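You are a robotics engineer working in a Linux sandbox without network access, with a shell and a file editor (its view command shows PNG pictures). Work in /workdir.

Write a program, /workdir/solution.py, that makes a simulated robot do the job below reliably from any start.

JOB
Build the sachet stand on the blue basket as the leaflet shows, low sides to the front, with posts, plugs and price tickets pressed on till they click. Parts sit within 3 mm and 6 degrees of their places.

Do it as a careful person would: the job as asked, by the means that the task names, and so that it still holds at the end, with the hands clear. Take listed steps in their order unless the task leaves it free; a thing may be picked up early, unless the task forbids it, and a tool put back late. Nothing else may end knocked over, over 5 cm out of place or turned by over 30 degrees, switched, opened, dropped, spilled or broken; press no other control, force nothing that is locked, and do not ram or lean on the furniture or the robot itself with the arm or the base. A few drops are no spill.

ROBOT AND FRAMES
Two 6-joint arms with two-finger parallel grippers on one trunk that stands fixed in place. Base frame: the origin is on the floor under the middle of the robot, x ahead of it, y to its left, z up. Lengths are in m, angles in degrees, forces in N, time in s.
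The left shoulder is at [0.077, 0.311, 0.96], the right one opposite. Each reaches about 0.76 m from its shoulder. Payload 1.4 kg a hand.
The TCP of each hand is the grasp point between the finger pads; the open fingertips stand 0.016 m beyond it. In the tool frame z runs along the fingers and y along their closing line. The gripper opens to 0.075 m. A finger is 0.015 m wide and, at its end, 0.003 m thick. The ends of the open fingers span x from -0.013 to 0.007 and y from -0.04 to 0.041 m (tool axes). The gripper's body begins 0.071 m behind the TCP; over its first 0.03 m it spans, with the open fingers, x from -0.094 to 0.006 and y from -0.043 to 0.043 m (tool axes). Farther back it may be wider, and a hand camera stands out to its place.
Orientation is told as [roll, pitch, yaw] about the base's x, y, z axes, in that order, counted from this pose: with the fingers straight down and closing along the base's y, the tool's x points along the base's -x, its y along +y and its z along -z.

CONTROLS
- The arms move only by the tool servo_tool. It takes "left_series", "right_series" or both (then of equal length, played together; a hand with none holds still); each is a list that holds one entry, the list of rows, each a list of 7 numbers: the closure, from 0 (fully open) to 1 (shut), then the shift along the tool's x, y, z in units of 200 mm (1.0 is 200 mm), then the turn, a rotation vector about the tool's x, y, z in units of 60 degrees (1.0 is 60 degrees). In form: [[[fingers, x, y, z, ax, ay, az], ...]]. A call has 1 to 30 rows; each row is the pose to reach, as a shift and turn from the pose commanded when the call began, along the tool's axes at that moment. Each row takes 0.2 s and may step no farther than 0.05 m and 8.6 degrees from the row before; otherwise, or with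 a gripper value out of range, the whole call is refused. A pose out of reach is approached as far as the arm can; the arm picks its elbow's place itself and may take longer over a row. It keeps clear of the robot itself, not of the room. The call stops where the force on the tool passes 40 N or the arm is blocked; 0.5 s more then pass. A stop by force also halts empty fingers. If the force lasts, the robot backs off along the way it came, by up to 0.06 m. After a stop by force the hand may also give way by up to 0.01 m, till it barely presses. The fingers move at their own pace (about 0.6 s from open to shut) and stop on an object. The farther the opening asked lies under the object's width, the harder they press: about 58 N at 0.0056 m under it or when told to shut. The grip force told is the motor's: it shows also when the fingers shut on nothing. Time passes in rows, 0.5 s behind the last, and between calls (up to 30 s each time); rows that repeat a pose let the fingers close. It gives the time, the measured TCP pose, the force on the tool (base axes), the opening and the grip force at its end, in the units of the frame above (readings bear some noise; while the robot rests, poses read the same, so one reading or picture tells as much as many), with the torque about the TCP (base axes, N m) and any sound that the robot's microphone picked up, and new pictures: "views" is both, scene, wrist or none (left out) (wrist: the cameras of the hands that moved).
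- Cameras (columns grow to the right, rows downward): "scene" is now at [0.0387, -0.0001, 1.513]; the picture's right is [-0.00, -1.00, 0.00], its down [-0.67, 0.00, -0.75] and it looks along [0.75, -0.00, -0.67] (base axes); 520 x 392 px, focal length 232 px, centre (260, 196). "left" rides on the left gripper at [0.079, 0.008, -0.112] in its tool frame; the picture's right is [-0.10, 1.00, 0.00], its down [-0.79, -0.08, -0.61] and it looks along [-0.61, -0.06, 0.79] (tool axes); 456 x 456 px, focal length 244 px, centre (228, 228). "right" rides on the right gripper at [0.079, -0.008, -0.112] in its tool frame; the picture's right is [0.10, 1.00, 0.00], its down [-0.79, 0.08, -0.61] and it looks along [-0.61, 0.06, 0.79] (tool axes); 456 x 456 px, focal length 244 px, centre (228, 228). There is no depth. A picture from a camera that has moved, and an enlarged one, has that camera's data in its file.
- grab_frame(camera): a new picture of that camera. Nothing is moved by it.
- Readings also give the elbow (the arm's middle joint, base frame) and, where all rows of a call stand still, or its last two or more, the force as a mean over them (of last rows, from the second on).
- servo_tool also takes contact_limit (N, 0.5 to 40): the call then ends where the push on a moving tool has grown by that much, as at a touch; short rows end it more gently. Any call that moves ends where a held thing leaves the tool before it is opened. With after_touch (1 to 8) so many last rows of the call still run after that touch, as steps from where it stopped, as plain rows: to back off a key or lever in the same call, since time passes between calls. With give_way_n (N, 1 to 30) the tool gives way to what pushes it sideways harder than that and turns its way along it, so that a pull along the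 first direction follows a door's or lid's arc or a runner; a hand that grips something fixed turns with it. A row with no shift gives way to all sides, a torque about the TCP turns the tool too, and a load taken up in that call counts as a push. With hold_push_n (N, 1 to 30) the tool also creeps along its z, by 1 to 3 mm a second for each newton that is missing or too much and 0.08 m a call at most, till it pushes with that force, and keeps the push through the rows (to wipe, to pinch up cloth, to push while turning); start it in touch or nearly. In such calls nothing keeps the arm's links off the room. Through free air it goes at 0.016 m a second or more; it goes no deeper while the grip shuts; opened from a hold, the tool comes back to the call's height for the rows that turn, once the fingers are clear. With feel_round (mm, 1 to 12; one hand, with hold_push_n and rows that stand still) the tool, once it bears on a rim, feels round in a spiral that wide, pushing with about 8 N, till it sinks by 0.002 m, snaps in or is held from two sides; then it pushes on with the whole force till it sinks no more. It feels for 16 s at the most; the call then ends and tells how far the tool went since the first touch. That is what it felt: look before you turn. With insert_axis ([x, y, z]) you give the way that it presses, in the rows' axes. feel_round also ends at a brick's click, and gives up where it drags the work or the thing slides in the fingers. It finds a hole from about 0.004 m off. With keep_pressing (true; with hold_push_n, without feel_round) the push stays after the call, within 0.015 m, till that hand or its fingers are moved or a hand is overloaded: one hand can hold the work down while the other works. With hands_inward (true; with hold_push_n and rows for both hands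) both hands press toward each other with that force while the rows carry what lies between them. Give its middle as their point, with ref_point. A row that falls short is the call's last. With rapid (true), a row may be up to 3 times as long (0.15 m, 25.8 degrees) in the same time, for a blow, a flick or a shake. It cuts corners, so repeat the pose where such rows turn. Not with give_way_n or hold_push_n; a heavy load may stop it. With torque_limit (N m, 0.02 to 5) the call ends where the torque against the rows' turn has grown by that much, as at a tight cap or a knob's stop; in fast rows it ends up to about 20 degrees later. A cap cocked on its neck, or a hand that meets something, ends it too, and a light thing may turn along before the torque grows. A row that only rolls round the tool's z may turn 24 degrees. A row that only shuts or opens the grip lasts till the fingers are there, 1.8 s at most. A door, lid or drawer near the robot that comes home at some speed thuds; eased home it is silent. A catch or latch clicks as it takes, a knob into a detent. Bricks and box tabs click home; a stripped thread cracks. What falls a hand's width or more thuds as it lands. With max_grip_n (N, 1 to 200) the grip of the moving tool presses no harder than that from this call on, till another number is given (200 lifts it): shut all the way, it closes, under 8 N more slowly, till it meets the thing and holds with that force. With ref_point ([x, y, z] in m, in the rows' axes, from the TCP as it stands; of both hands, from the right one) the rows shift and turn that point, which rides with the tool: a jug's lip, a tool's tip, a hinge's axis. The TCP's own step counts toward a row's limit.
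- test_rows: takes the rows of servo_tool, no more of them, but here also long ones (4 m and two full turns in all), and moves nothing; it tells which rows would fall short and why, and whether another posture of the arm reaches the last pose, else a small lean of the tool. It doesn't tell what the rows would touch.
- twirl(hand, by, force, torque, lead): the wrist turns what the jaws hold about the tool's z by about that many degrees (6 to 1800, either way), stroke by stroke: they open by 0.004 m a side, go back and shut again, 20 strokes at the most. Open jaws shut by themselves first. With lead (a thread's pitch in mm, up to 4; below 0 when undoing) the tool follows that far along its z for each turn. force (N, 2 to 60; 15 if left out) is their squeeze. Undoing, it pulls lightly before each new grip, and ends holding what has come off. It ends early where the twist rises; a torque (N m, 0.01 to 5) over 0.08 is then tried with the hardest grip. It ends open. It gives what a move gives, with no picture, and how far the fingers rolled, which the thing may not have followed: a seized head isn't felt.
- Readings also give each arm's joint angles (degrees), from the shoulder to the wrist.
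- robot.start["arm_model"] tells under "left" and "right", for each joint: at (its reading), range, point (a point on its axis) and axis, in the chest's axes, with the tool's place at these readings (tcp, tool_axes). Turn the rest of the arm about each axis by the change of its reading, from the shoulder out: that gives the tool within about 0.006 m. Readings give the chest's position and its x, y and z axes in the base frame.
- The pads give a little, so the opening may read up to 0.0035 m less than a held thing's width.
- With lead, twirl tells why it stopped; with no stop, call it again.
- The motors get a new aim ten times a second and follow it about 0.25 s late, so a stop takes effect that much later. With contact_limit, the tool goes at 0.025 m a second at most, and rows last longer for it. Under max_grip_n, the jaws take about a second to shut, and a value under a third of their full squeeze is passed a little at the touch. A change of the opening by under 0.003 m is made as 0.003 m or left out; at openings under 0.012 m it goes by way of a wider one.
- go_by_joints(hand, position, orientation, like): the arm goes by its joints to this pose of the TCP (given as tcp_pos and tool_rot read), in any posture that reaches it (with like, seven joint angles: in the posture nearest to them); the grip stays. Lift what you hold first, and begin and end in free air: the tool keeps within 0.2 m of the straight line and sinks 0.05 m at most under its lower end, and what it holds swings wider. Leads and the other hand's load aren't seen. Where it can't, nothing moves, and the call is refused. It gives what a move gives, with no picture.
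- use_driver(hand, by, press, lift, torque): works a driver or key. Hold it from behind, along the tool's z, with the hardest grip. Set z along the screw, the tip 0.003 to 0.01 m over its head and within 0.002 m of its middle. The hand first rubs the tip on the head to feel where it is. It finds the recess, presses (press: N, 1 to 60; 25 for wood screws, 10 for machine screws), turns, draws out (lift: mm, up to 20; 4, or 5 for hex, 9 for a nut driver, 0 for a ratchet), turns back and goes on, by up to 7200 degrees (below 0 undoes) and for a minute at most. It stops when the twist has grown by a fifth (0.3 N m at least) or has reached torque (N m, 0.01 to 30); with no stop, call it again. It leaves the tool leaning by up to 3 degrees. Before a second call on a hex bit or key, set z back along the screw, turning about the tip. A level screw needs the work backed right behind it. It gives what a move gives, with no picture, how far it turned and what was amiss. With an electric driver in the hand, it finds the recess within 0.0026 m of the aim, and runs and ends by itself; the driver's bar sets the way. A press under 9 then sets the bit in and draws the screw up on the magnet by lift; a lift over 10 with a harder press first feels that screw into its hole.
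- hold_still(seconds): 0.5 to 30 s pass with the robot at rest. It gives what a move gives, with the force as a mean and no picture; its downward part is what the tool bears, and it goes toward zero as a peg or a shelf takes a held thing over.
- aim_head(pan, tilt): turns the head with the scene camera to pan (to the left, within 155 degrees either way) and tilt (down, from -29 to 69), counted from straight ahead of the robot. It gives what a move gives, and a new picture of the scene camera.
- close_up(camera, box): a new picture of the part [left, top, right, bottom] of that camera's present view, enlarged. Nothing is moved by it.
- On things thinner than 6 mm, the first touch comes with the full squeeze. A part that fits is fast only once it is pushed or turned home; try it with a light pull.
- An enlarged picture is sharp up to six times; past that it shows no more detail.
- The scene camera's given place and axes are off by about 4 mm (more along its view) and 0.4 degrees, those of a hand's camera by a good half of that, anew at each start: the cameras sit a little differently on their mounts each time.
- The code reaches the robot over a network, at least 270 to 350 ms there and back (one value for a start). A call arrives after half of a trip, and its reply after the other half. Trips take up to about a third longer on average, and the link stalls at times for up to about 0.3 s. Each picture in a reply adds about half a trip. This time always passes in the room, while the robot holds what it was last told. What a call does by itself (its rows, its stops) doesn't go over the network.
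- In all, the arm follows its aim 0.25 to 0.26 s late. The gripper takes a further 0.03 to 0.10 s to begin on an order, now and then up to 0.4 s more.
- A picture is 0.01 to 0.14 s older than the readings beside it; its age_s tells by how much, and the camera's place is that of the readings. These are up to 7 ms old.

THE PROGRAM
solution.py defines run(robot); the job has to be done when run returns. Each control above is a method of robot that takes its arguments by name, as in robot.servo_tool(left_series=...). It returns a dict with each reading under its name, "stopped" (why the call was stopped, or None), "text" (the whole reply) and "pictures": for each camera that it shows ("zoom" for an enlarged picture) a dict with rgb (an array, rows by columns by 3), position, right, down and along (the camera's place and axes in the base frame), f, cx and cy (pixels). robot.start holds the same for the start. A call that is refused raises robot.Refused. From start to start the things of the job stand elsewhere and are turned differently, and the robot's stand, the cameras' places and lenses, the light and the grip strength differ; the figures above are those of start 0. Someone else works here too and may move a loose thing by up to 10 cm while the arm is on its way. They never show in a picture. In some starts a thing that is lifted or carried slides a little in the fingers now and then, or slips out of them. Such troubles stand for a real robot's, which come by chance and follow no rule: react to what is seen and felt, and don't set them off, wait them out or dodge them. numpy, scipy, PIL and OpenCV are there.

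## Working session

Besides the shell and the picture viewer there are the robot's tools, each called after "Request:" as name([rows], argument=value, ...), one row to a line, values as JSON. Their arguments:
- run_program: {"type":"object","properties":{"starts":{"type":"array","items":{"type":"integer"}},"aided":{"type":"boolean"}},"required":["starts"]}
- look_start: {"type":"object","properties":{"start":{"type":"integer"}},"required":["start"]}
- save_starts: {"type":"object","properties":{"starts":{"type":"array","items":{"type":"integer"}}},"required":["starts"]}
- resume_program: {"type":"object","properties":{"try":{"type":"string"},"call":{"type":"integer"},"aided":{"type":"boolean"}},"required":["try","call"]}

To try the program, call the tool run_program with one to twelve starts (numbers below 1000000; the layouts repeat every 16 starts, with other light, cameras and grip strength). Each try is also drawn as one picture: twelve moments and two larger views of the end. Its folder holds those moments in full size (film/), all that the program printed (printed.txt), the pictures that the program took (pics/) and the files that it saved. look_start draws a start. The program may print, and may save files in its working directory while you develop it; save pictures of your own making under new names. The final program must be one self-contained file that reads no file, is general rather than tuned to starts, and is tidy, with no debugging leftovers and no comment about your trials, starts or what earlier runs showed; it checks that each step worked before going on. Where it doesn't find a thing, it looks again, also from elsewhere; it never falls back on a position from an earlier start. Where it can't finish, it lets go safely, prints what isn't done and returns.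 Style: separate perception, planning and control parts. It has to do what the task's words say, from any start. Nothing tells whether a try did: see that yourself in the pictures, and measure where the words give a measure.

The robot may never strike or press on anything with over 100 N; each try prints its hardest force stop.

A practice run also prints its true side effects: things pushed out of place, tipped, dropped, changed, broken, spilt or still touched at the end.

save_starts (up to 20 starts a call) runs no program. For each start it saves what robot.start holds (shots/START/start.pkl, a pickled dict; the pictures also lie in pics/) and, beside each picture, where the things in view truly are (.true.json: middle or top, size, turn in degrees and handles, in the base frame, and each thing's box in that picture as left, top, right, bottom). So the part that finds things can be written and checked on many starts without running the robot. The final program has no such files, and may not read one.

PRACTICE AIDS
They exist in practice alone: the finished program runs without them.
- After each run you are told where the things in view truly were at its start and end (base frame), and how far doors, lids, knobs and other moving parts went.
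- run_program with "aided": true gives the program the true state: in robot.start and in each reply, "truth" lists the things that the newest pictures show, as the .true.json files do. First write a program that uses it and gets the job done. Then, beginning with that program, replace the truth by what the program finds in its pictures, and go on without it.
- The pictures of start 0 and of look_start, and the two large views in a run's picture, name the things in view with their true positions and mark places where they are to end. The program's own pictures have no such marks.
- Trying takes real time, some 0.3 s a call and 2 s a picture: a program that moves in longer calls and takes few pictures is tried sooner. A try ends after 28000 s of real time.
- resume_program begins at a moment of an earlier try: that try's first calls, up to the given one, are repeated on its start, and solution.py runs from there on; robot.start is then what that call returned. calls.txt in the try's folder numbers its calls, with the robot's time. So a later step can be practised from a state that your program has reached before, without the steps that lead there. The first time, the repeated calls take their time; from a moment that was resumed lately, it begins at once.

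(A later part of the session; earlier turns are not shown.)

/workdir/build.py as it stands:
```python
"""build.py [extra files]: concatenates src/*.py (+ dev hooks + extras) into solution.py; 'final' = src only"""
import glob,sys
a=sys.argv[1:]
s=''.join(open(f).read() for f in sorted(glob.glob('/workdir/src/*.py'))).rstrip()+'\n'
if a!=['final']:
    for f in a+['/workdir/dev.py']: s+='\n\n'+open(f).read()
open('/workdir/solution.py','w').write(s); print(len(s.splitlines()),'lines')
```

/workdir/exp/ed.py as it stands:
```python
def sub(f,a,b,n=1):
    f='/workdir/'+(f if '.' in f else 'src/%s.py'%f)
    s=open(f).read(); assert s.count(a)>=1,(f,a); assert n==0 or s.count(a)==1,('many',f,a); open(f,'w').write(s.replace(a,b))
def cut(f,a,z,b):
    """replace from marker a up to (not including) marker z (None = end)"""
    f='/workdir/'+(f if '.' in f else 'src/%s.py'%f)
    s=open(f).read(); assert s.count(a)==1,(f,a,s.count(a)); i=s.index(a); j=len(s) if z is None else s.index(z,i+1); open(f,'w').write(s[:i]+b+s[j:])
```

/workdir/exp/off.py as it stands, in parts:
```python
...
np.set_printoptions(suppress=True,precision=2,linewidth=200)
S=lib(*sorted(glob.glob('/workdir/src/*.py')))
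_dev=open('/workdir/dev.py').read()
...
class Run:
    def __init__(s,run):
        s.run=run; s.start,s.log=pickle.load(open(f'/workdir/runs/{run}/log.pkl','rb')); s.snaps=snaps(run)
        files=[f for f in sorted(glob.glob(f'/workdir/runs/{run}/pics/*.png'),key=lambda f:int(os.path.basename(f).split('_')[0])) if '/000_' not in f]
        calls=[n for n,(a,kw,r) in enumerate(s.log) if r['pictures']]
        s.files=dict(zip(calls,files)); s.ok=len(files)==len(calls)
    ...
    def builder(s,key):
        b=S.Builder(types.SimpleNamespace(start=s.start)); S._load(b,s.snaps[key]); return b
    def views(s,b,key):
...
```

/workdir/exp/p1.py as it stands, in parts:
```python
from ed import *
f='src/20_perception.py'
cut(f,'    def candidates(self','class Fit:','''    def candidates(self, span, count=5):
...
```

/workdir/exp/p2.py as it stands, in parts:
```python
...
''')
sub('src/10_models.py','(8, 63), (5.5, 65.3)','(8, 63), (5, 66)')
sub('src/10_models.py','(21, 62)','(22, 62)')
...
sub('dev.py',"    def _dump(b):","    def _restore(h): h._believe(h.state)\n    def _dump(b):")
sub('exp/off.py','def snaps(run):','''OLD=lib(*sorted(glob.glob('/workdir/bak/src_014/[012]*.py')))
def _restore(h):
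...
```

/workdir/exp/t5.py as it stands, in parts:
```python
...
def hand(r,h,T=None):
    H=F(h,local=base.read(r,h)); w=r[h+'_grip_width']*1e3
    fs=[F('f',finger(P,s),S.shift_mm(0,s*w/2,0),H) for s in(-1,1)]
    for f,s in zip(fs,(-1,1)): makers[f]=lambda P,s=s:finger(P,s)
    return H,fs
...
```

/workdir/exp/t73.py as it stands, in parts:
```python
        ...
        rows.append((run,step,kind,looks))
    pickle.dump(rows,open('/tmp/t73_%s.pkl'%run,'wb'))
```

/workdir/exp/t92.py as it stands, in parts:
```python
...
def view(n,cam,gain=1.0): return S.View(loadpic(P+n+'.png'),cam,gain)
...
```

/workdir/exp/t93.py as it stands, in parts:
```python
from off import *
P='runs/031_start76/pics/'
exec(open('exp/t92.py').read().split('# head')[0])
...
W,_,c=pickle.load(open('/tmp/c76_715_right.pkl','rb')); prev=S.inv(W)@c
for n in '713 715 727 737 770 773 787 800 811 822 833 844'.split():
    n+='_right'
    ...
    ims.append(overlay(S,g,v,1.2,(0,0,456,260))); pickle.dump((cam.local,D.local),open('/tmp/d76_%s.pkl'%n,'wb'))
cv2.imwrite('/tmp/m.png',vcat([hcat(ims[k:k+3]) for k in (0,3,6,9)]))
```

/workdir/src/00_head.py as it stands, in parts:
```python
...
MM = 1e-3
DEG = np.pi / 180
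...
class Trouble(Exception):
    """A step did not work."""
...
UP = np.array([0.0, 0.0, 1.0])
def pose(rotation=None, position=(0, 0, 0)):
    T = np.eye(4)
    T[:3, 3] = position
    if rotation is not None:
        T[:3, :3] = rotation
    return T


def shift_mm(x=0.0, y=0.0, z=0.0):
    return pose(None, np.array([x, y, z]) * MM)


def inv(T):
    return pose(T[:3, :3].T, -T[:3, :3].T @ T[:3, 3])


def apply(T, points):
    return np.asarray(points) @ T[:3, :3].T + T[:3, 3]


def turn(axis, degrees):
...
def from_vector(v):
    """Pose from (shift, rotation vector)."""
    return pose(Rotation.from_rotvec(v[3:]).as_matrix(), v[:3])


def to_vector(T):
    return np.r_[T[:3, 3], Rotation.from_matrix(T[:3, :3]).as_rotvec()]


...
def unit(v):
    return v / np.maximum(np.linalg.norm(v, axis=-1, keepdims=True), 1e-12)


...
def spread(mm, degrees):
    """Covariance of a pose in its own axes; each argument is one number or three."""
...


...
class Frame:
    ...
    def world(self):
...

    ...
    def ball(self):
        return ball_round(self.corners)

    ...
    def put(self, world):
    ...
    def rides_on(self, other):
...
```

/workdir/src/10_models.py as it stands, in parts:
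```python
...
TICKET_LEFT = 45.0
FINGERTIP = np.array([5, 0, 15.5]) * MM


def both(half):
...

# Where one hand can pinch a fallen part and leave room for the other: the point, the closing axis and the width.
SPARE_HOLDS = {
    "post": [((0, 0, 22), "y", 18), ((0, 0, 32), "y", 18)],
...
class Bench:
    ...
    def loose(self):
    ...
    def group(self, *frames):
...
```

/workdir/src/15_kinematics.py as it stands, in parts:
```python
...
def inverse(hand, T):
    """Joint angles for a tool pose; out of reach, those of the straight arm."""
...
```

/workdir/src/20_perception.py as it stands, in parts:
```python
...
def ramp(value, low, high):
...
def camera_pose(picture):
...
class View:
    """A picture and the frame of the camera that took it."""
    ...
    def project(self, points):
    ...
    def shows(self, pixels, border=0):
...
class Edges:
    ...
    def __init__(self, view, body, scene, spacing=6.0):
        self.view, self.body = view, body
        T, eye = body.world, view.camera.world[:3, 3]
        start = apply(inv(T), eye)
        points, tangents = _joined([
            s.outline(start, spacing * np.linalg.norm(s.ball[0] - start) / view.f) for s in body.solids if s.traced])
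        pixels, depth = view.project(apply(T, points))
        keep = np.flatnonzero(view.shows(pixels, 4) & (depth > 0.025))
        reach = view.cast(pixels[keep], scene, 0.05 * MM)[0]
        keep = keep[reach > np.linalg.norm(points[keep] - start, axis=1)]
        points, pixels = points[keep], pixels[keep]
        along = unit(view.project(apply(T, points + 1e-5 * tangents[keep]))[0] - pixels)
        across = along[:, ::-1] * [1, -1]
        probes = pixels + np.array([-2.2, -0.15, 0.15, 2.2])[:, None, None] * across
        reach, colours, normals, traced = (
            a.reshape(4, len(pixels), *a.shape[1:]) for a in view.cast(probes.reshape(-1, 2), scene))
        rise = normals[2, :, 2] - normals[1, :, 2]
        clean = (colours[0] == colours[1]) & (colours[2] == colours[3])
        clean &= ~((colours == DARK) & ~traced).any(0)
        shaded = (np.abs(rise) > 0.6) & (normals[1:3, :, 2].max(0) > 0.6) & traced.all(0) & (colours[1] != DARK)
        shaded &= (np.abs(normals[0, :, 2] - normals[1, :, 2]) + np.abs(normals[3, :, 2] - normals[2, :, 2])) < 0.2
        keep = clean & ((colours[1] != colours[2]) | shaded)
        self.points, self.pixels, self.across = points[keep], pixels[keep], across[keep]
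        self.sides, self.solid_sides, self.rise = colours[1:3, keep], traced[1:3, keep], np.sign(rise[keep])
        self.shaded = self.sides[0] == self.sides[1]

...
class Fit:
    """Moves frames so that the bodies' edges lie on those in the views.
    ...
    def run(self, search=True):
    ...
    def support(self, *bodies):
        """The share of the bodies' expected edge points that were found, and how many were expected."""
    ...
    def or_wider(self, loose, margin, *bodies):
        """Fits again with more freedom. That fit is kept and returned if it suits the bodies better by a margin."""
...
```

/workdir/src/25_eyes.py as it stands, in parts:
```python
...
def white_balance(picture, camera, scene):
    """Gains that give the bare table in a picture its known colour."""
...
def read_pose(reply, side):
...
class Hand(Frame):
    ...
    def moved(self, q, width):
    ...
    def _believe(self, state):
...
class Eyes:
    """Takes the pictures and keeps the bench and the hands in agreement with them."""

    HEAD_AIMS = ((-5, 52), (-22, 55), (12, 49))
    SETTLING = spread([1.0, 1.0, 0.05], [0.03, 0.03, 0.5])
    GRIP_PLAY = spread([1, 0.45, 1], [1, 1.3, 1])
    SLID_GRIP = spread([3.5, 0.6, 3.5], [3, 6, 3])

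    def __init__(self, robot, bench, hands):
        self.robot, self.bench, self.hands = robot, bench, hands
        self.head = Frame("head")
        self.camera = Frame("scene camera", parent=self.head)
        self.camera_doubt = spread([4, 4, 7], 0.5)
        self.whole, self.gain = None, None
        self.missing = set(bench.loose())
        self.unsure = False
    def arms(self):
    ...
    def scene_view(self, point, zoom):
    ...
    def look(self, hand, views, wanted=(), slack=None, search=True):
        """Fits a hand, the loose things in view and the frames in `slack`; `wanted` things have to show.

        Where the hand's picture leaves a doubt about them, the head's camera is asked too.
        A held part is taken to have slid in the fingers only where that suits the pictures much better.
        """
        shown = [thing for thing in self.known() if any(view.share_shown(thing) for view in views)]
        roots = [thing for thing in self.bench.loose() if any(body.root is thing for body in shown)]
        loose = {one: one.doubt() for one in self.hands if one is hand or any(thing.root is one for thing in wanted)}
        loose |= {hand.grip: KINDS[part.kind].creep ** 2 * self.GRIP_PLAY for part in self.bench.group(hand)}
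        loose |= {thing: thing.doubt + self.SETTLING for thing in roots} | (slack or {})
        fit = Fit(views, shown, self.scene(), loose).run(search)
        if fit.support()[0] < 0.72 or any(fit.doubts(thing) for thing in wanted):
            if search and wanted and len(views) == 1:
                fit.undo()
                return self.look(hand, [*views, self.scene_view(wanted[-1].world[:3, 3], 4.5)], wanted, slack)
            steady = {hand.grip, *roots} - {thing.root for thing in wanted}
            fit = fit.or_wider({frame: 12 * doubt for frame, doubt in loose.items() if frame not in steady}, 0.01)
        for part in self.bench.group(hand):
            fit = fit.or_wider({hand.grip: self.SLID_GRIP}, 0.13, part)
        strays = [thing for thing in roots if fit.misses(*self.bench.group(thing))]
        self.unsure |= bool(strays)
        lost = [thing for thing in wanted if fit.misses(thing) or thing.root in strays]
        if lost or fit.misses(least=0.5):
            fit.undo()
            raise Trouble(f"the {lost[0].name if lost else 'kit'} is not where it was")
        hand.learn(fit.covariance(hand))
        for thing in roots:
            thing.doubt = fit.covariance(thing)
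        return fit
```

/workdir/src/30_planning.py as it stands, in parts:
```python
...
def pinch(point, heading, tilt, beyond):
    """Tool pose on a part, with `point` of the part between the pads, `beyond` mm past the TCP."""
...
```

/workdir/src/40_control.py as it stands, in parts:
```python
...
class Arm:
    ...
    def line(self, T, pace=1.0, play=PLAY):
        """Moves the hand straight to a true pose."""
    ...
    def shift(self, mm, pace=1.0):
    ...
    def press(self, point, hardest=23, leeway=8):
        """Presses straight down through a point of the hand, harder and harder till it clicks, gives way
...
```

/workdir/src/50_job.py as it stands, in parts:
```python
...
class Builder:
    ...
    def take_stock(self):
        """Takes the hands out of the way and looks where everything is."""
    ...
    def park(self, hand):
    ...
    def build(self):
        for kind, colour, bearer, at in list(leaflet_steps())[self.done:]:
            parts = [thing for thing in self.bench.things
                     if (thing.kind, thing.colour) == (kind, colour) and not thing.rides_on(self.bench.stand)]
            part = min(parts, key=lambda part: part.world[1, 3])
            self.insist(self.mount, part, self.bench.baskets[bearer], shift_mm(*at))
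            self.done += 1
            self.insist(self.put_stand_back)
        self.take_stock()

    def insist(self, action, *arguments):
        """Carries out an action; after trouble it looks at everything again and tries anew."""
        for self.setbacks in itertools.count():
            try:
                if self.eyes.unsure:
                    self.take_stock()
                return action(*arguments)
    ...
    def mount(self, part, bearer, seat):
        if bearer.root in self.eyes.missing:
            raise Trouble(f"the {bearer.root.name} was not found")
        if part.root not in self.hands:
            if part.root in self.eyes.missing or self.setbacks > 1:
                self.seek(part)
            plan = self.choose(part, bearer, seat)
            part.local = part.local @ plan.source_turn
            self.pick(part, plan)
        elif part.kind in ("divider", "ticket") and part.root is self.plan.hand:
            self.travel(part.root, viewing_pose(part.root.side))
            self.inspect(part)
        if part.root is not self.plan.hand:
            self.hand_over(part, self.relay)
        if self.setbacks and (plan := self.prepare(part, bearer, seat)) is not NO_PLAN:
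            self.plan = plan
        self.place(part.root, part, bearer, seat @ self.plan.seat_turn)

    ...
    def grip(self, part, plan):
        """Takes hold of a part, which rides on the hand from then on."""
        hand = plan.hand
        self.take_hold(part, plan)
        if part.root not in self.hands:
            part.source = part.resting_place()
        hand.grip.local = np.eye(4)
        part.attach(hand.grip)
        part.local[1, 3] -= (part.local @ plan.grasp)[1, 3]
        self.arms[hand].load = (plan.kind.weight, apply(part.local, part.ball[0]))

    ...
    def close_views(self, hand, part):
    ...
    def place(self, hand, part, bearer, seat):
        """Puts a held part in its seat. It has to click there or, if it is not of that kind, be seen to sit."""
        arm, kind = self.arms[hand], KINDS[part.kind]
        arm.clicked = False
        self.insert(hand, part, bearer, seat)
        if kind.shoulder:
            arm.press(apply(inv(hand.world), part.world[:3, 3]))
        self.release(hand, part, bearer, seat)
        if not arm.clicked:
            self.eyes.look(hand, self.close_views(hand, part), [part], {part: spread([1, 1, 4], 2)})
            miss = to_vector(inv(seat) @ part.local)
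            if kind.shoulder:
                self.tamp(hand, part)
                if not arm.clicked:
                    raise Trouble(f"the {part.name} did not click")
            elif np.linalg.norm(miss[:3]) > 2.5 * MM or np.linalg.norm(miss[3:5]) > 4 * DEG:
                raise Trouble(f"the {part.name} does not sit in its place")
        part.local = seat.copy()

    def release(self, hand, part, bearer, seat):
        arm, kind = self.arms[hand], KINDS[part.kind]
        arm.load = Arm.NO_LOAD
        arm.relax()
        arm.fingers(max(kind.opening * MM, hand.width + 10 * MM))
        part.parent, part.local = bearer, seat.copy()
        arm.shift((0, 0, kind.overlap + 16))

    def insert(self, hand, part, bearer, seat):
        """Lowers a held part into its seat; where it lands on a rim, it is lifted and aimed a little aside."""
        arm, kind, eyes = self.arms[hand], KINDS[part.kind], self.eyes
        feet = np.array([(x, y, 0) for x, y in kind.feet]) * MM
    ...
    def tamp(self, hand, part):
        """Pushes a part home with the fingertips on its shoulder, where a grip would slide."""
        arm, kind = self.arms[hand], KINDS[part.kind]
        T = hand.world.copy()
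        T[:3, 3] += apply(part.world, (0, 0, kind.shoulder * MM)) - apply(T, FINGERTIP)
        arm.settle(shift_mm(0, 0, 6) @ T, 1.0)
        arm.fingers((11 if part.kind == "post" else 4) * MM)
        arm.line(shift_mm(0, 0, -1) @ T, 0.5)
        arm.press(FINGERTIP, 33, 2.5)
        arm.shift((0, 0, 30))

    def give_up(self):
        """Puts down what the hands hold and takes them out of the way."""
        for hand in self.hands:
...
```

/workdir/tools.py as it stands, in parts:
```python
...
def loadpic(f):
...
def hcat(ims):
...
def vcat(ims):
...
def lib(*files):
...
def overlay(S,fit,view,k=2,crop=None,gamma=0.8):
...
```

```bash
cd /workdir && cat > exp/t95.py <<'E'
"""replays the divider looks of 031_start76 (stand placed by the slat fits of t93)"""
from off import *
P='runs/031_start76/pics/'
R=Run('027_start172'); b=R.builder('step15'); h=b.hands[1]; bench=b.bench
D=[t for t in bench.things if t.kind=='divider' and not t.rides_on(bench.stand)][0]; B=bench.baskets['green']
b.eyes.missing={t for t in bench.loose() if t is not bench.stand}
mount=S.inv(S.read_pose(R.start,'right'))@S.camera_pose(R.start['pictures']['right']); h.camera.local=mount.copy()
def at(n):
    p=loadpic(P+n+'_right.png'); h._believe(np.zeros(24)); h.moved(S.inverse('right',S.camera_pose(p)@S.inv(mount)),.0022); h.seen_at=h.q; return p
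p=at('766'); h.gain=S.white_balance(p,h.camera,h.bodies)*float(os.environ.get('G',1)); print('gain',h.gain)
def V(p): return S.View(p,h.camera,h.gain)
p=at('844'); h.moved(h.q,.02)
f=S.Fit([V(p)],h.fingers,h.bodies,{h.camera:S.spread([2,2,3],.25)}).run().run(False); print(f.support(),S.to_vector(S.inv(mount)@h.camera.local)*1e3)
p=at('766'); D.parent=h.grip; best=(0,)
for tilt in (56,60,64,68,72):
    h.grip.local=np.eye(4); G=S.pinch((0,0,44),0,tilt,5); D.local=S.inv(G)
    f=S.Fit([V(p)],[D],[D]+h.bodies,{h.grip:S.spread([1,.3,1],[.3,1,.3])}).run(False); best=max(best,(f.support()[0],tilt,h.grip.local,G)); print(tilt,f.support())
_,tilt,g0,G=best; D.local=S.inv(G); h.grip.local=g0; ims=[]
for n in '715 727 737 770 773 787 800 811 822 833'.split():
    p=at(n); c,_=pickle.load(open('/tmp/d76_%s_right.pkl'%n,'rb')); bench.stand.put(h.camera.world@S.inv(c)@S.shift_mm(0,0,-200))
    if os.environ.get('RESET'): h.grip.local=g0
    try: fit=b.eyes.look(h,[V(p)],[D,B],search=False)
    except S.Trouble as t: print(n,t); continue
    print(n,'grip',S.to_vector(h.grip.local)*np.repeat([1e3,57.3],3),'div %.2f/%d'%fit.support(D),'cam y %.1f vs %.1f'%(S.apply(S.inv(B.world),h.camera.world[:3,3])[1]*1e3,c[1,3]*1e3))
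    ims.append(overlay(S,fit,fit.views[0],3,(190,80,290,260)))
cv2.imwrite('/tmp/m.png',vcat([hcat(ims[:5]),hcat(ims[5:])]))
E
time ./py exp/t95.py
```

```text
gain [0.96 0.96 0.96]
(np.float64(0.821917808219178), 73) [-1.77 -0.11  5.45  1.13 -3.06 -1.05]
56 (np.float64(0.647887323943662), 71)
60 (np.float64(0.7368421052631579), 76)
64 (np.float64(0.7333333333333333), 75)
68 (np.float64(0.8918918918918919), 74)
72 (np.float64(0.7972972972972973), 74)
715 grip [-0.8  -0.06 -0.43 -0.49 -1.22 -3.22] div 0.78/79 cam y -7.7 vs -6.9
727 grip [-0.8  -0.16 -0.44 -0.19 -1.31 -3.45] div 0.74/80 cam y -4.7 vs -4.6
737 grip [ 0.33  0.85  0.01  1.58  2.69 -7.35] div 0.79/97 cam y -2.1 vs -1.7
770 the white divider is not where it was
773 grip [ 0.28  0.85 -0.01  1.44  2.63 -7.25] div 0.81/86 cam y -1.1 vs -0.3
787 grip [ 0.3   0.76 -0.01  1.58  2.62 -7.67] div 0.83/94 cam y -0.2 vs 0.2
800 grip [ 0.32  0.75  0.01  1.78  2.62 -8.  ] div 0.81/99 cam y -1.0 vs -0.6
811 grip [ 0.36  0.79  0.02  1.97  2.65 -8.21] div 0.83/98 cam y -1.1 vs -0.1
822 grip [ 0.45  0.83  0.05  1.92  2.53 -8.38] div 0.83/115 cam y 0.4 vs 0.6
833 grip [ 0.46  0.9   0.06  1.82  2.53 -8.34] div 0.87/120 cam y -1.2 vs -1.4
real	0m5.564s
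user	0m5.434s
sys	0m0.124s
```

View /tmp/m.png

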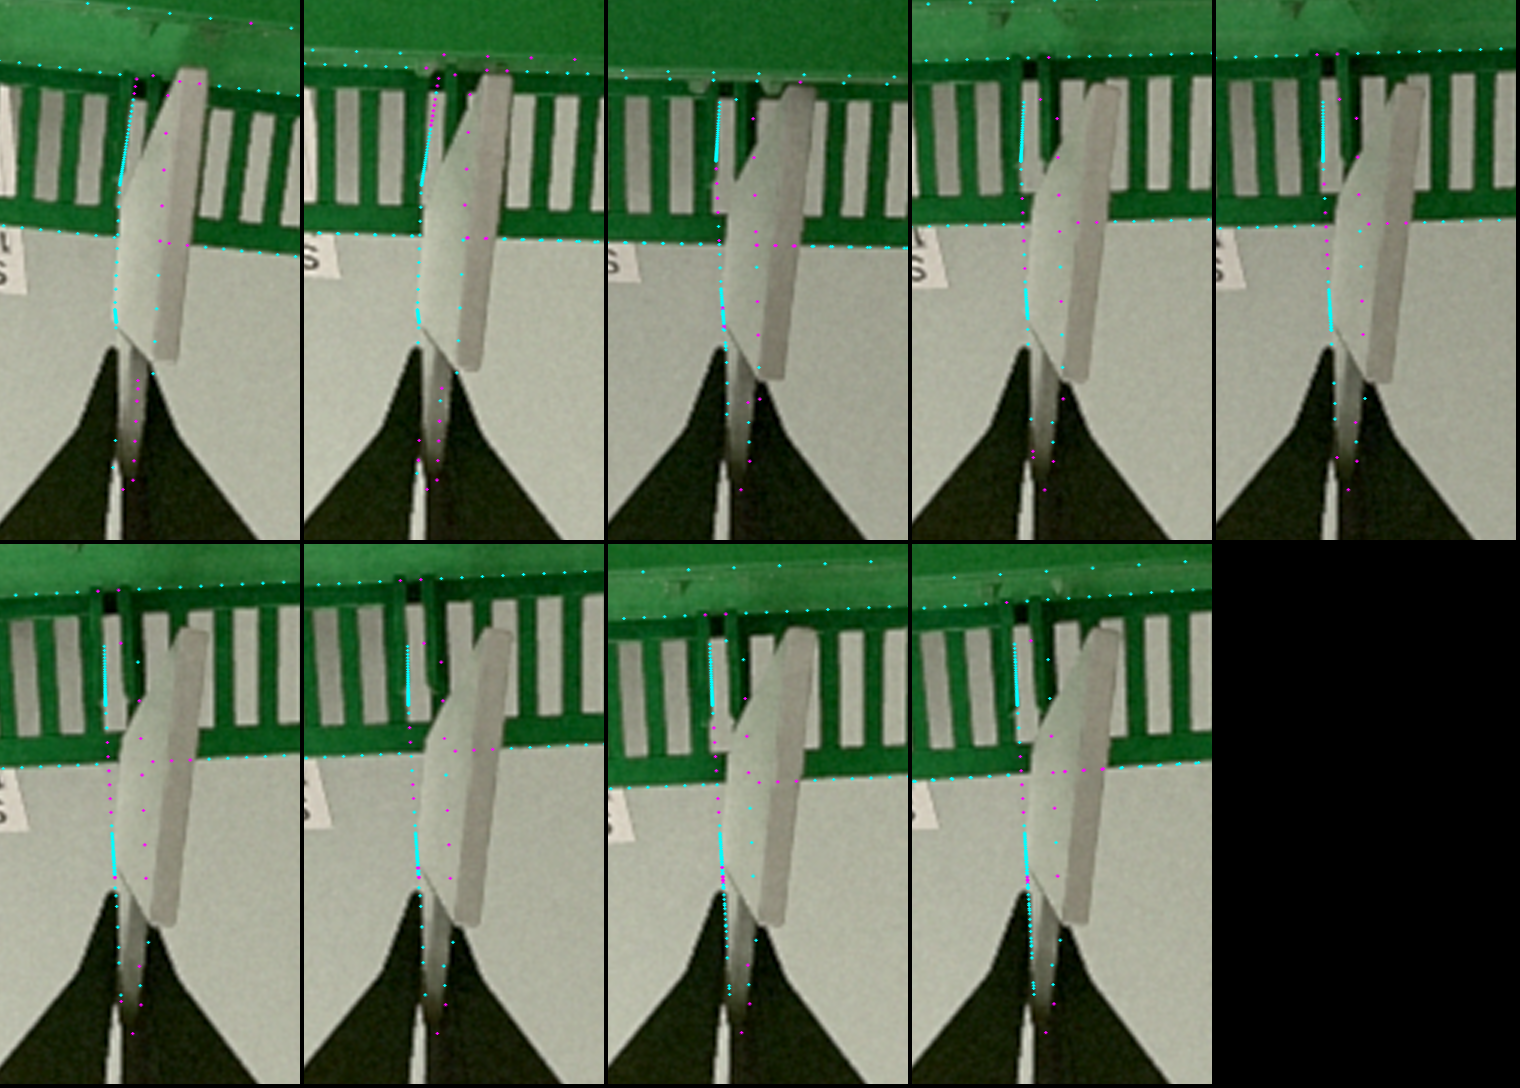

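```bash
cd /workdir; cat exp/t73s.py; cat exp/ed.py; ls /tmp/t73_* 2>/dev/null | wc -l
```

```text
from off import *
np.set_printoptions(suppress=True,precision=1,linewidth=200)
rows=sum([pickle.load(open(f,'rb')) for f in sorted(glob.glob('/tmp/t73_*'))],[])
for kind in {r[2] for r in rows}&{'ticket','post','plug'}:
    rr=[r[3][-1] for r in rows if r[2]==kind and len(r[3])==5]; E=np.array([r['off'] for r in rr]); a=np.radians([r['yaw'] for r in rr])
    E=np.stack([E[...,0]*np.cos(a)+E[...,1]*np.sin(a),-E[...,0]*np.sin(a)+E[...,1]*np.cos(a),E[...,2]],-1)
    print(kind,len(rr),'mean',np.round(E.mean(0),2).tolist(),'sd',np.round(E.std(0),2).tolist(),'max',np.abs(E[:,:2]).max(0))
for run,step,kind,looks in rows:
    for n,l in enumerate(looks):
        g=l['log']
        if l['err'] or g and g[1] and (g[2] or g[1][0]-g[0][0]>float(sys.argv[1]) or g[0][0]<.6): print(run[9:],step,kind,n,l['key'],'%.2f/%d -> %.2f/%d'%(*g[0],*g[1]),'TAKEN' if g[2] else '',g[3],l['err'])
def sub(f,a,b,n=1):
    f='/workdir/'+(f if '.' in f else 'src/%s.py'%f)
    s=open(f).read(); assert s.count(a)>=1,(f,a); assert n==0 or s.count(a)==1,('many',f,a); open(f,'w').write(s.replace(a,b))
def cut(f,a,z,b):
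    """replace from marker a up to (not including) marker z (None = end)"""
    f='/workdir/'+(f if '.' in f else 'src/%s.py'%f)
    s=open(f).read(); assert s.count(a)==1,(f,a,s.count(a)); i=s.index(a); j=len(s) if z is None else s.index(z,i+1); open(f,'w').write(s[:i]+b+s[j:])
12
```

```bash
cd /workdir && ./py - <<'E'
from ed import *
sub('exp/off.py',"S=lib(*sorted(glob.glob('/workdir/src/*.py')))","S=lib(*sorted(glob.glob('/workdir/%s/*.py'%os.environ.get('SRC','src'))))")
sub('exp/t73.py',"'/tmp/t73_%s.pkl'%run","'/workdir/exp/out/%s_%s.pkl'%(os.environ['TAG'],run)")
sub('exp/t73s.py',"'/tmp/t73_*'","'/workdir/exp/out/%s_*'%sys.argv[2]")
sub('20_perception','''        pixels, depth = view.project(apply(T, points))
        keep = np.flatnonzero(view.shows(pixels, 4) & (depth > 0.025))
''','''        pixels, depth = view.project(apply(T, points))
        broadside = ramp(np.linalg.norm(np.cross(tangents, unit(points - start)), axis=1), 0, 0.5)
        spaced = np.diff(np.floor(np.cumsum(broadside)), prepend=0) > 0
        keep = np.flatnonzero(spaced & view.shows(pixels, 4) & (depth > 0.025))
''')
sub('25_eyes','''    SLID_GRIP = spread([3.5, 0.6, 3.5], [3, 6, 3])
''','''    SLIDING = spread([3.5, 0, 3.5], [0, 6, 0])
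    ROCKING = spread([0, 0.6, 0], [3, 0, 3])
''')
sub('25_eyes','''        for part in self.bench.group(hand):
            fit = fit.or_wider({hand.grip: self.SLID_GRIP}, 0.13, part)
''','''        for part in self.bench.group(hand):
            flat = part.kind in FLAT_ON_PADS
            fit = fit.or_wider({hand.grip: self.SLIDING + self.ROCKING * (0.01 if flat else 1)}, 0.13, part)
            if flat and np.abs(to_vector(hand.grip.local)[OFF_PADS] / (MM, DEG, DEG)).max() > 1:
                hand.grip.local = fit.anchors[fit.frames.index(hand.grip)]
''')
sub('25_eyes','''        A held part is taken to have slid in the fingers only where that suits the pictures much better.
''','''        A held part is taken to have slid in the fingers only where that suits the pictures much better;
        one that lies flat on the pads cannot have left their plane.
''')
sub('10_models','''
# Where one hand can pinch''','''FLAT_ON_PADS = ("divider", "ticket")

# Where one hand can pinch''')
sub('10_models','''FINGERTIP = np.array([5, 0, 15.5]) * MM
''','''FINGERTIP = np.array([5, 0, 15.5]) * MM
OFF_PADS = [1, 3, 5]  # of a shift and turn in the tool's axes, the entries that leave the plane of the pads
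''')
sub('50_job','''        part.local[1, 3] -= (part.local @ plan.grasp)[1, 3]
''','''        squared = to_vector(part.local @ plan.grasp)
        squared[OFF_PADS] = 0
        part.local = from_vector(squared) @ inv(plan.grasp)
''')
sub('50_job','part.kind in ("divider", "ticket")','part.kind in FLAT_ON_PADS')
E
mkdir -p exp/out; ./py exp/t95.py; cp /tmp/m.png /tmp/m1.png
A=$(ls runs | grep -E "^02[347]"); (SRC=bak/src_030 TAG=old KINDS=divider,ticket nohup ./py exp/t73.py $A > /tmp/old.log 2>&1 &) ; (TAG=new KINDS=divider,ticket nohup ./py exp/t73.py $A > /tmp/new.log 2>&1 &)
```

```text
gain [0.96 0.96 0.96]
(np.float64(0.821917808219178), 73) [-1.77 -0.11  5.45  1.13 -3.06 -1.05]
56 (np.float64(0.6470588235294118), 51)
60 (np.float64(0.7291666666666666), 48)
64 (np.float64(0.7727272727272727), 44)
68 (np.float64(0.8974358974358975), 39)
72 (np.float64(0.6216216216216216), 37)
715 grip [-1.46  0.14 -0.18 -0.11 -1.27 -0.03] div 0.60/40 cam y -7.7 vs -6.9
727 grip [-1.44  0.15 -0.17 -0.1  -1.4  -0.  ] div 0.68/40 cam y -4.7 vs -4.6
737 grip [-1.5   0.18 -0.19 -0.16 -1.36  0.07] div 0.65/40 cam y -2.1 vs -1.7
770 grip [-1.62  0.21 -0.23 -0.25 -1.37  0.15] div 0.89/37 cam y -4.0 vs -3.3
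773 grip [-1.67  0.21 -0.23 -0.24 -1.32  0.14] div 0.71/38 cam y -1.0 vs -0.3
787 grip [-1.64  0.21 -0.21 -0.22 -1.4   0.13] div 0.75/40 cam y -0.2 vs 0.2
800 grip [-1.65  0.21 -0.22 -0.21 -1.41  0.11] div 0.72/39 cam y -1.0 vs -0.6
811 grip [-1.67  0.21 -0.22 -0.23 -1.44  0.12] div 0.79/39 cam y -1.1 vs -0.1
822 grip [-1.62  0.21 -0.22 -0.2  -1.52  0.14] div 0.72/39 cam y 0.4 vs 0.6
833 grip [-1.61  0.2  -0.21 -0.18 -1.55  0.12] div 0.72/39 cam y -1.2 vs -1.4
```

View /tmp/m1.png

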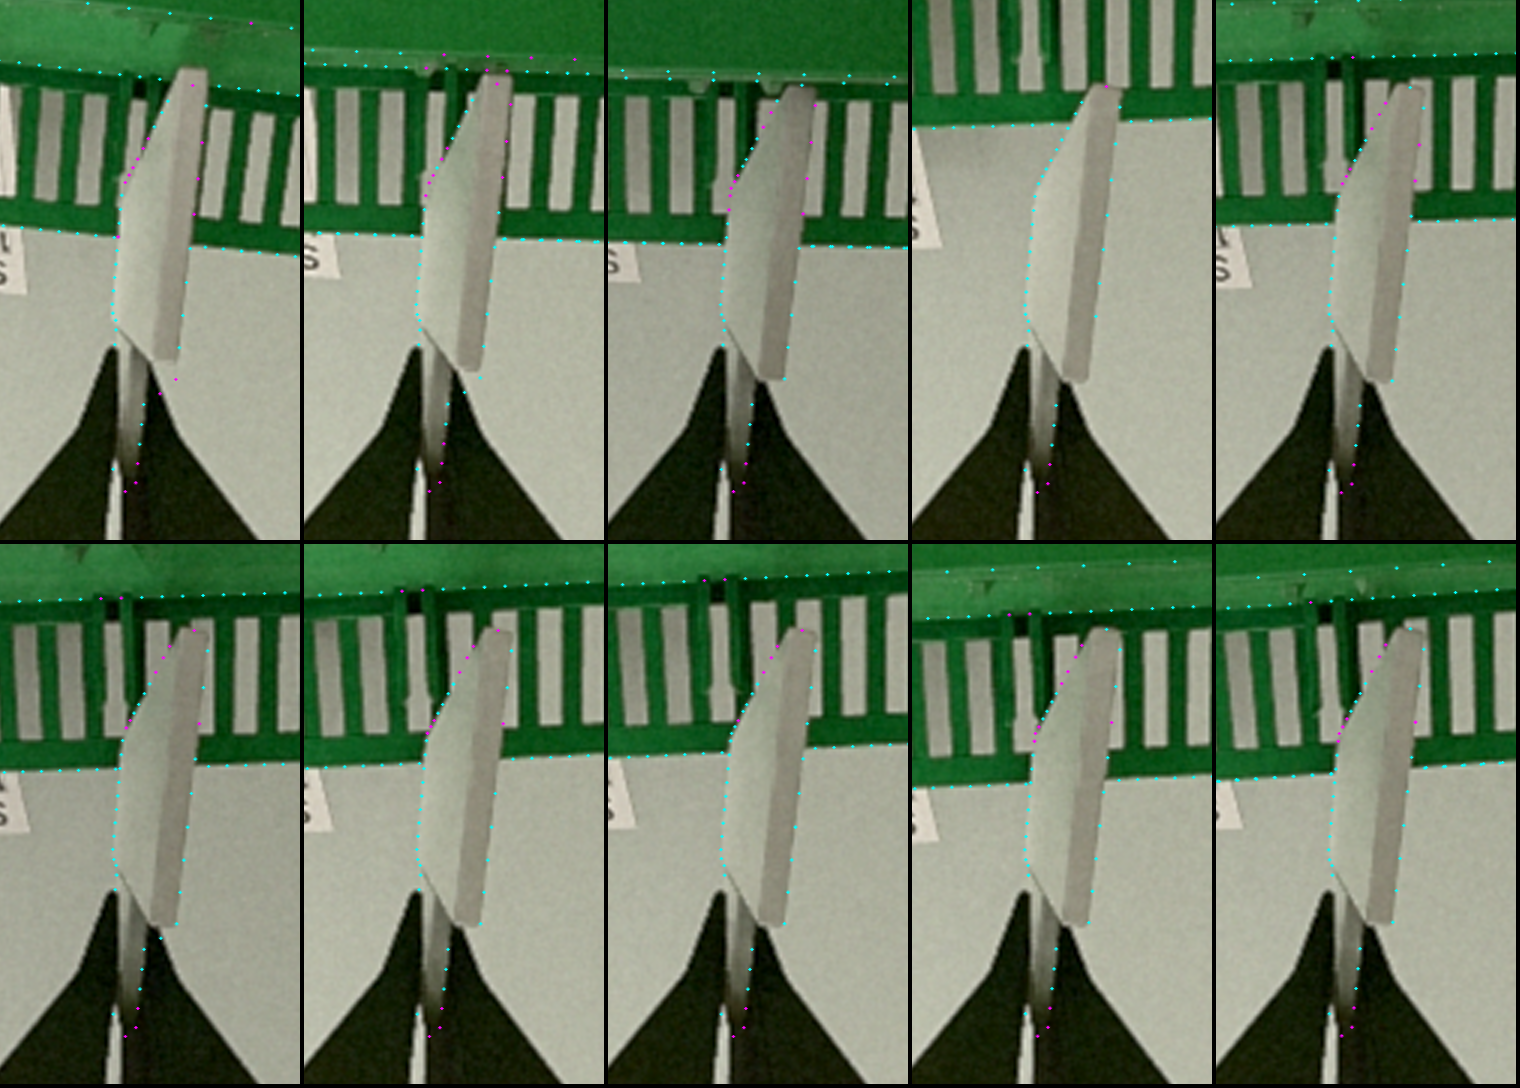

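```bash
cd /workdir && ./py - <<'E'
from ed import *
cut('50_job','''        if not arm.clicked:
            self.eyes.look(hand, self.close_views(hand, part), [part], {part: spread([1, 1, 4], 2)})''','''    def release(self''','''        if not arm.clicked:
            self.eyes.look(hand, self.close_views(hand, part), [part], {part: spread([1, 1, 4], 2)})
            if kind.shoulder:
                self.tamp(hand, part)
            else:
                self.check_seat(hand, part, seat)
        part.local = seat.copy()

    def check_seat(self, hand, part, seat):
        """Whether a divider is between its guides shows only from above, with the hand out of the way."""
        def sits():
            miss = to_vector(inv(seat) @ part.local)
            return np.linalg.norm(miss[:3]) < 2.5 * MM and np.linalg.norm(miss[3:] / (4, 4, 2.2)) < DEG

        if part.kind == "divider" and sits():
            self.park(hand)
            part.local, view = seat.copy(), self.eyes.scene_view(apply(part.world, part.ball[0]), 6)
            self.eyes.look(hand, [view], [part], {part: spread([0.5, 4, 0.5], [2, 0.5, 2.5])})
        if not sits():
            raise Trouble(f"the {part.name} does not sit in its place")

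''')
sub('50_job','''        arm.press(FINGERTIP, 33, 2.5)
        arm.shift((0, 0, 30))
''','''        arm.press(FINGERTIP, 33, 2.5)
        arm.shift((0, 0, 30))
        if not arm.clicked:
            raise Trouble(f"the {part.name} did not click")
''')
sub('50_job','''            self.insist(self.put_stand_back)
        self.take_stock()
''','''            self.insist(self.put_stand_back)
        self.review()

    def review(self):
        """Looks, with the hands clear, whether all parts are still on the stand."""
        self.take_stock()
        view = self.eyes.scene_view(self.bench.stand.world[:3, 3] + 0.15 * UP, 4)
        self.eyes.look(self.hands[0], [view], self.bench.group(self.bench.stand), search=False)
''')
E
cat exp/mksnap.py; cat exp/opt_drop.py; cat show.sh ln.sh; grep "=== step 15" runs/027_start172/printed.txt runs/024_start64/printed.txt
```

```text
"""mksnap.py RUN CALL [LAST]: writes exp/opt_snap.py for resume_program at that call"""
import pickle,sys,base64
with open(f'/workdir/runs/{sys.argv[1]}/snaps.pkl','rb') as f:
    while 1:
        k,d=pickle.load(f)
        if k.startswith('step') and d['call']==int(sys.argv[2]): break
s='_SNAP = %r\n'%base64.b64encode(pickle.dumps(d))
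if len(sys.argv)>3: s+='_LAST = %s\n'%sys.argv[3]
if d['eyes'][-1]: s+='''_m0 = Builder.mount
def _m(s, *a): s.setbacks = max(s.setbacks, 1 if s.done == %d else 0); return _m0(s, *a)
Builder.mount = _m
'''%d['b']['done']
open('/workdir/exp/opt_snap.py','w').write(s); print(k,len(s))
_ORDER=globals().get('_ORDER',[0,2,17,1,103,207])
_dropped=set(); _MODE=[0]
_place0=Builder.place
def _place(self,hand,part,bearer,seat):
    arm=self.arms[hand]
    if _MODE[0]:
        self.setbacks=99; raise KeyError
    if self.done not in _dropped:
        _dropped.add(self.done)
        share=max(_RNG[0].uniform(-0.15,0.5),0)
        goal=shift_mm(0,0,60)@bearer.world@seat@inv(part.world)@hand.world
        if share:
            arm.shift((0,0,_RNG[0].uniform(10,40))); self._go(hand,between(hand.world,goal,share))
            arm.line(hand.world@pose(turn('y',_RNG[0].normal()*8)@turn('x',_RNG[0].normal()*5)))
        print('   DROP share %.2f at'%share,apply(part.world,part.ball[0]),'c',_D['call'])
        arm.fingers(KINDS[part.kind].opening*MM)
        raise Stopped('test drop')
    if part.kind=='plug' and len(_ORDER)<19:
        self.insert(hand,part,bearer,seat); self.release(hand,part,bearer,seat); return
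    return _place0(self,hand,part,bearer,seat)
Builder.place=_place
_RNG=[0]
def _build(self):
    _RNG[0]=np.random.default_rng(int(abs(self.bench.stand.world[0,3])*1e6))
    steps=list(leaflet_steps())
    for n in _ORDER:
        _MODE[0],n=divmod(n,100)
        kind,colour,bearer,at=steps[n]; self.done=n
        if kind=='plug': bearer='green'
        part=min([t for t in self.bench.things if (t.kind,t.colour)==(kind,colour) and (t.parent is None or getattr(t.parent,'colour',0)=='wood')],key=lambda p:p.world[1,3])
        try: self.insist(self.mount,part,self.bench.baskets[bearer],shift_mm(*at)); print('RESULT ok',n,self.setbacks)
        except KeyError:
            if _MODE[0]==2: part.source.parent=None
            self.give_up(); print('RESULT put down',n,part.root.name,part.world[:3,3])
        except Trouble as e:
            print('RESULT failed',n,e); self.give_up()
            if part in self.eyes.missing: self.bench.things.remove(part); self.eyes.missing.remove(part)
Builder.build=_build
Builder.PATIENCE=2
#!/bin/bash
# show.sh run from to : printed.txt between steps, compact
awk -v a="$2" -v b="$3" '/^=== step/{s=$3} s!=""&&s>=a&&s<=b' runs/$1/printed.txt | sed -E 's/ +/ /g; s/\[ /[/g; s/ \]/]/g; s/ p[0-9]+ [0-9.]+s//; s/\| [a-z ]{5,6} +(0\.[6-9]|1\.0)[0-9]\/[0-9]+ 0\.[0-9] ?//g; s/\| [a-z ]{5,6} +0.00\/0 0.0 ?//g; s/-0\.([] ])/0\1/g; s/\.([] ])/\1/g; s/,//g' | cut -c1-220
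#!/bin/bash
# ln.sh run from to : printed.txt lines, compact
sed -n "$2,$3p" runs/$1/printed.txt | sed -E 's/ +/ /g; s/\[ /[/g; s/ \]/]/g; s/ p[0-9]+ [0-9.]+s//; s/\| [a-z ]{5,6} +(0\.[6-9]|1\.0)[0-9]\/[0-9]+ 0\.[0-9] ?//g; s/\| [a-z ]{5,6} +0.00\/0 0.0 ?//g; s/-0\.([] ])/0\1/g; s/\.([] ])/\1/g; s/,//g' | grep -vE '^ fit[0-9]+ c[0-9]+ [0-9./]+ *$' | cut -c1-200
runs/027_start172/printed.txt:=== step 15 white divider call 592 time 1346.3 cpu 105
runs/024_start64/printed.txt:=== step 15 white divider call 630 time 1474.1 cpu 102
runs/024_start64/printed.txt:=== step 15 white divider call 695 time 1653.1 cpu 113
runs/024_start64/printed.txt:=== step 15 white divider call 758 time 1817.5 cpu 122
runs/024_start64/printed.txt:=== step 15 white divider call 820 time 1976.5 cpu 128
runs/024_start64/printed.txt:=== step 15 white divider call 876 time 2119.7 cpu 137
runs/024_start64/printed.txt:=== step 15 white divider call 962 time 2324.3 cpu 156
runs/024_start64/printed.txt:=== step 15 white divider call 1052 time 2530.7 cpu 167
runs/024_start64/printed.txt:=== step 15 white divider call 1134 time 2708.7 cpu 175
```

```bash
cd /workdir && cat > exp/opt_div.py <<'E'
_LAST=globals().get('_LAST',2); _wrong=set()
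_insert0=Builder.insert
def _insert(self,hand,part,bearer,seat):
    if part.kind=='divider' and self.done not in _wrong:
        _wrong.add(self.done); mode=globals().get('_DMODE',int(abs(self.bench.stand.world[0,3])*1e7)%6)
        off=[shift_mm(0,7.5,0),shift_mm(0,-7.5,0),shift_mm(0,3.6,0)@pose(turn('z',3.6)),shift_mm(0,-3.6,0)@pose(turn('z',3.6)),shift_mm(0,-12,0),shift_mm(0,10,0)][mode]
        print('   WRONG mode',mode); _insert0(self,hand,part,bearer,off@seat)
        if mode>3:
            F=part.world; self.arms[hand].line(F@pose(turn('x',(14 if mode==4 else -14)*np.sign(F[0,0])))@inv(F)@hand.world)
        return
    return _insert0(self,hand,part,bearer,seat)
Builder.insert=_insert
Builder.PATIENCE=4
E
./py build.py exp/opt_div.py
```

```text
2316 lines
```

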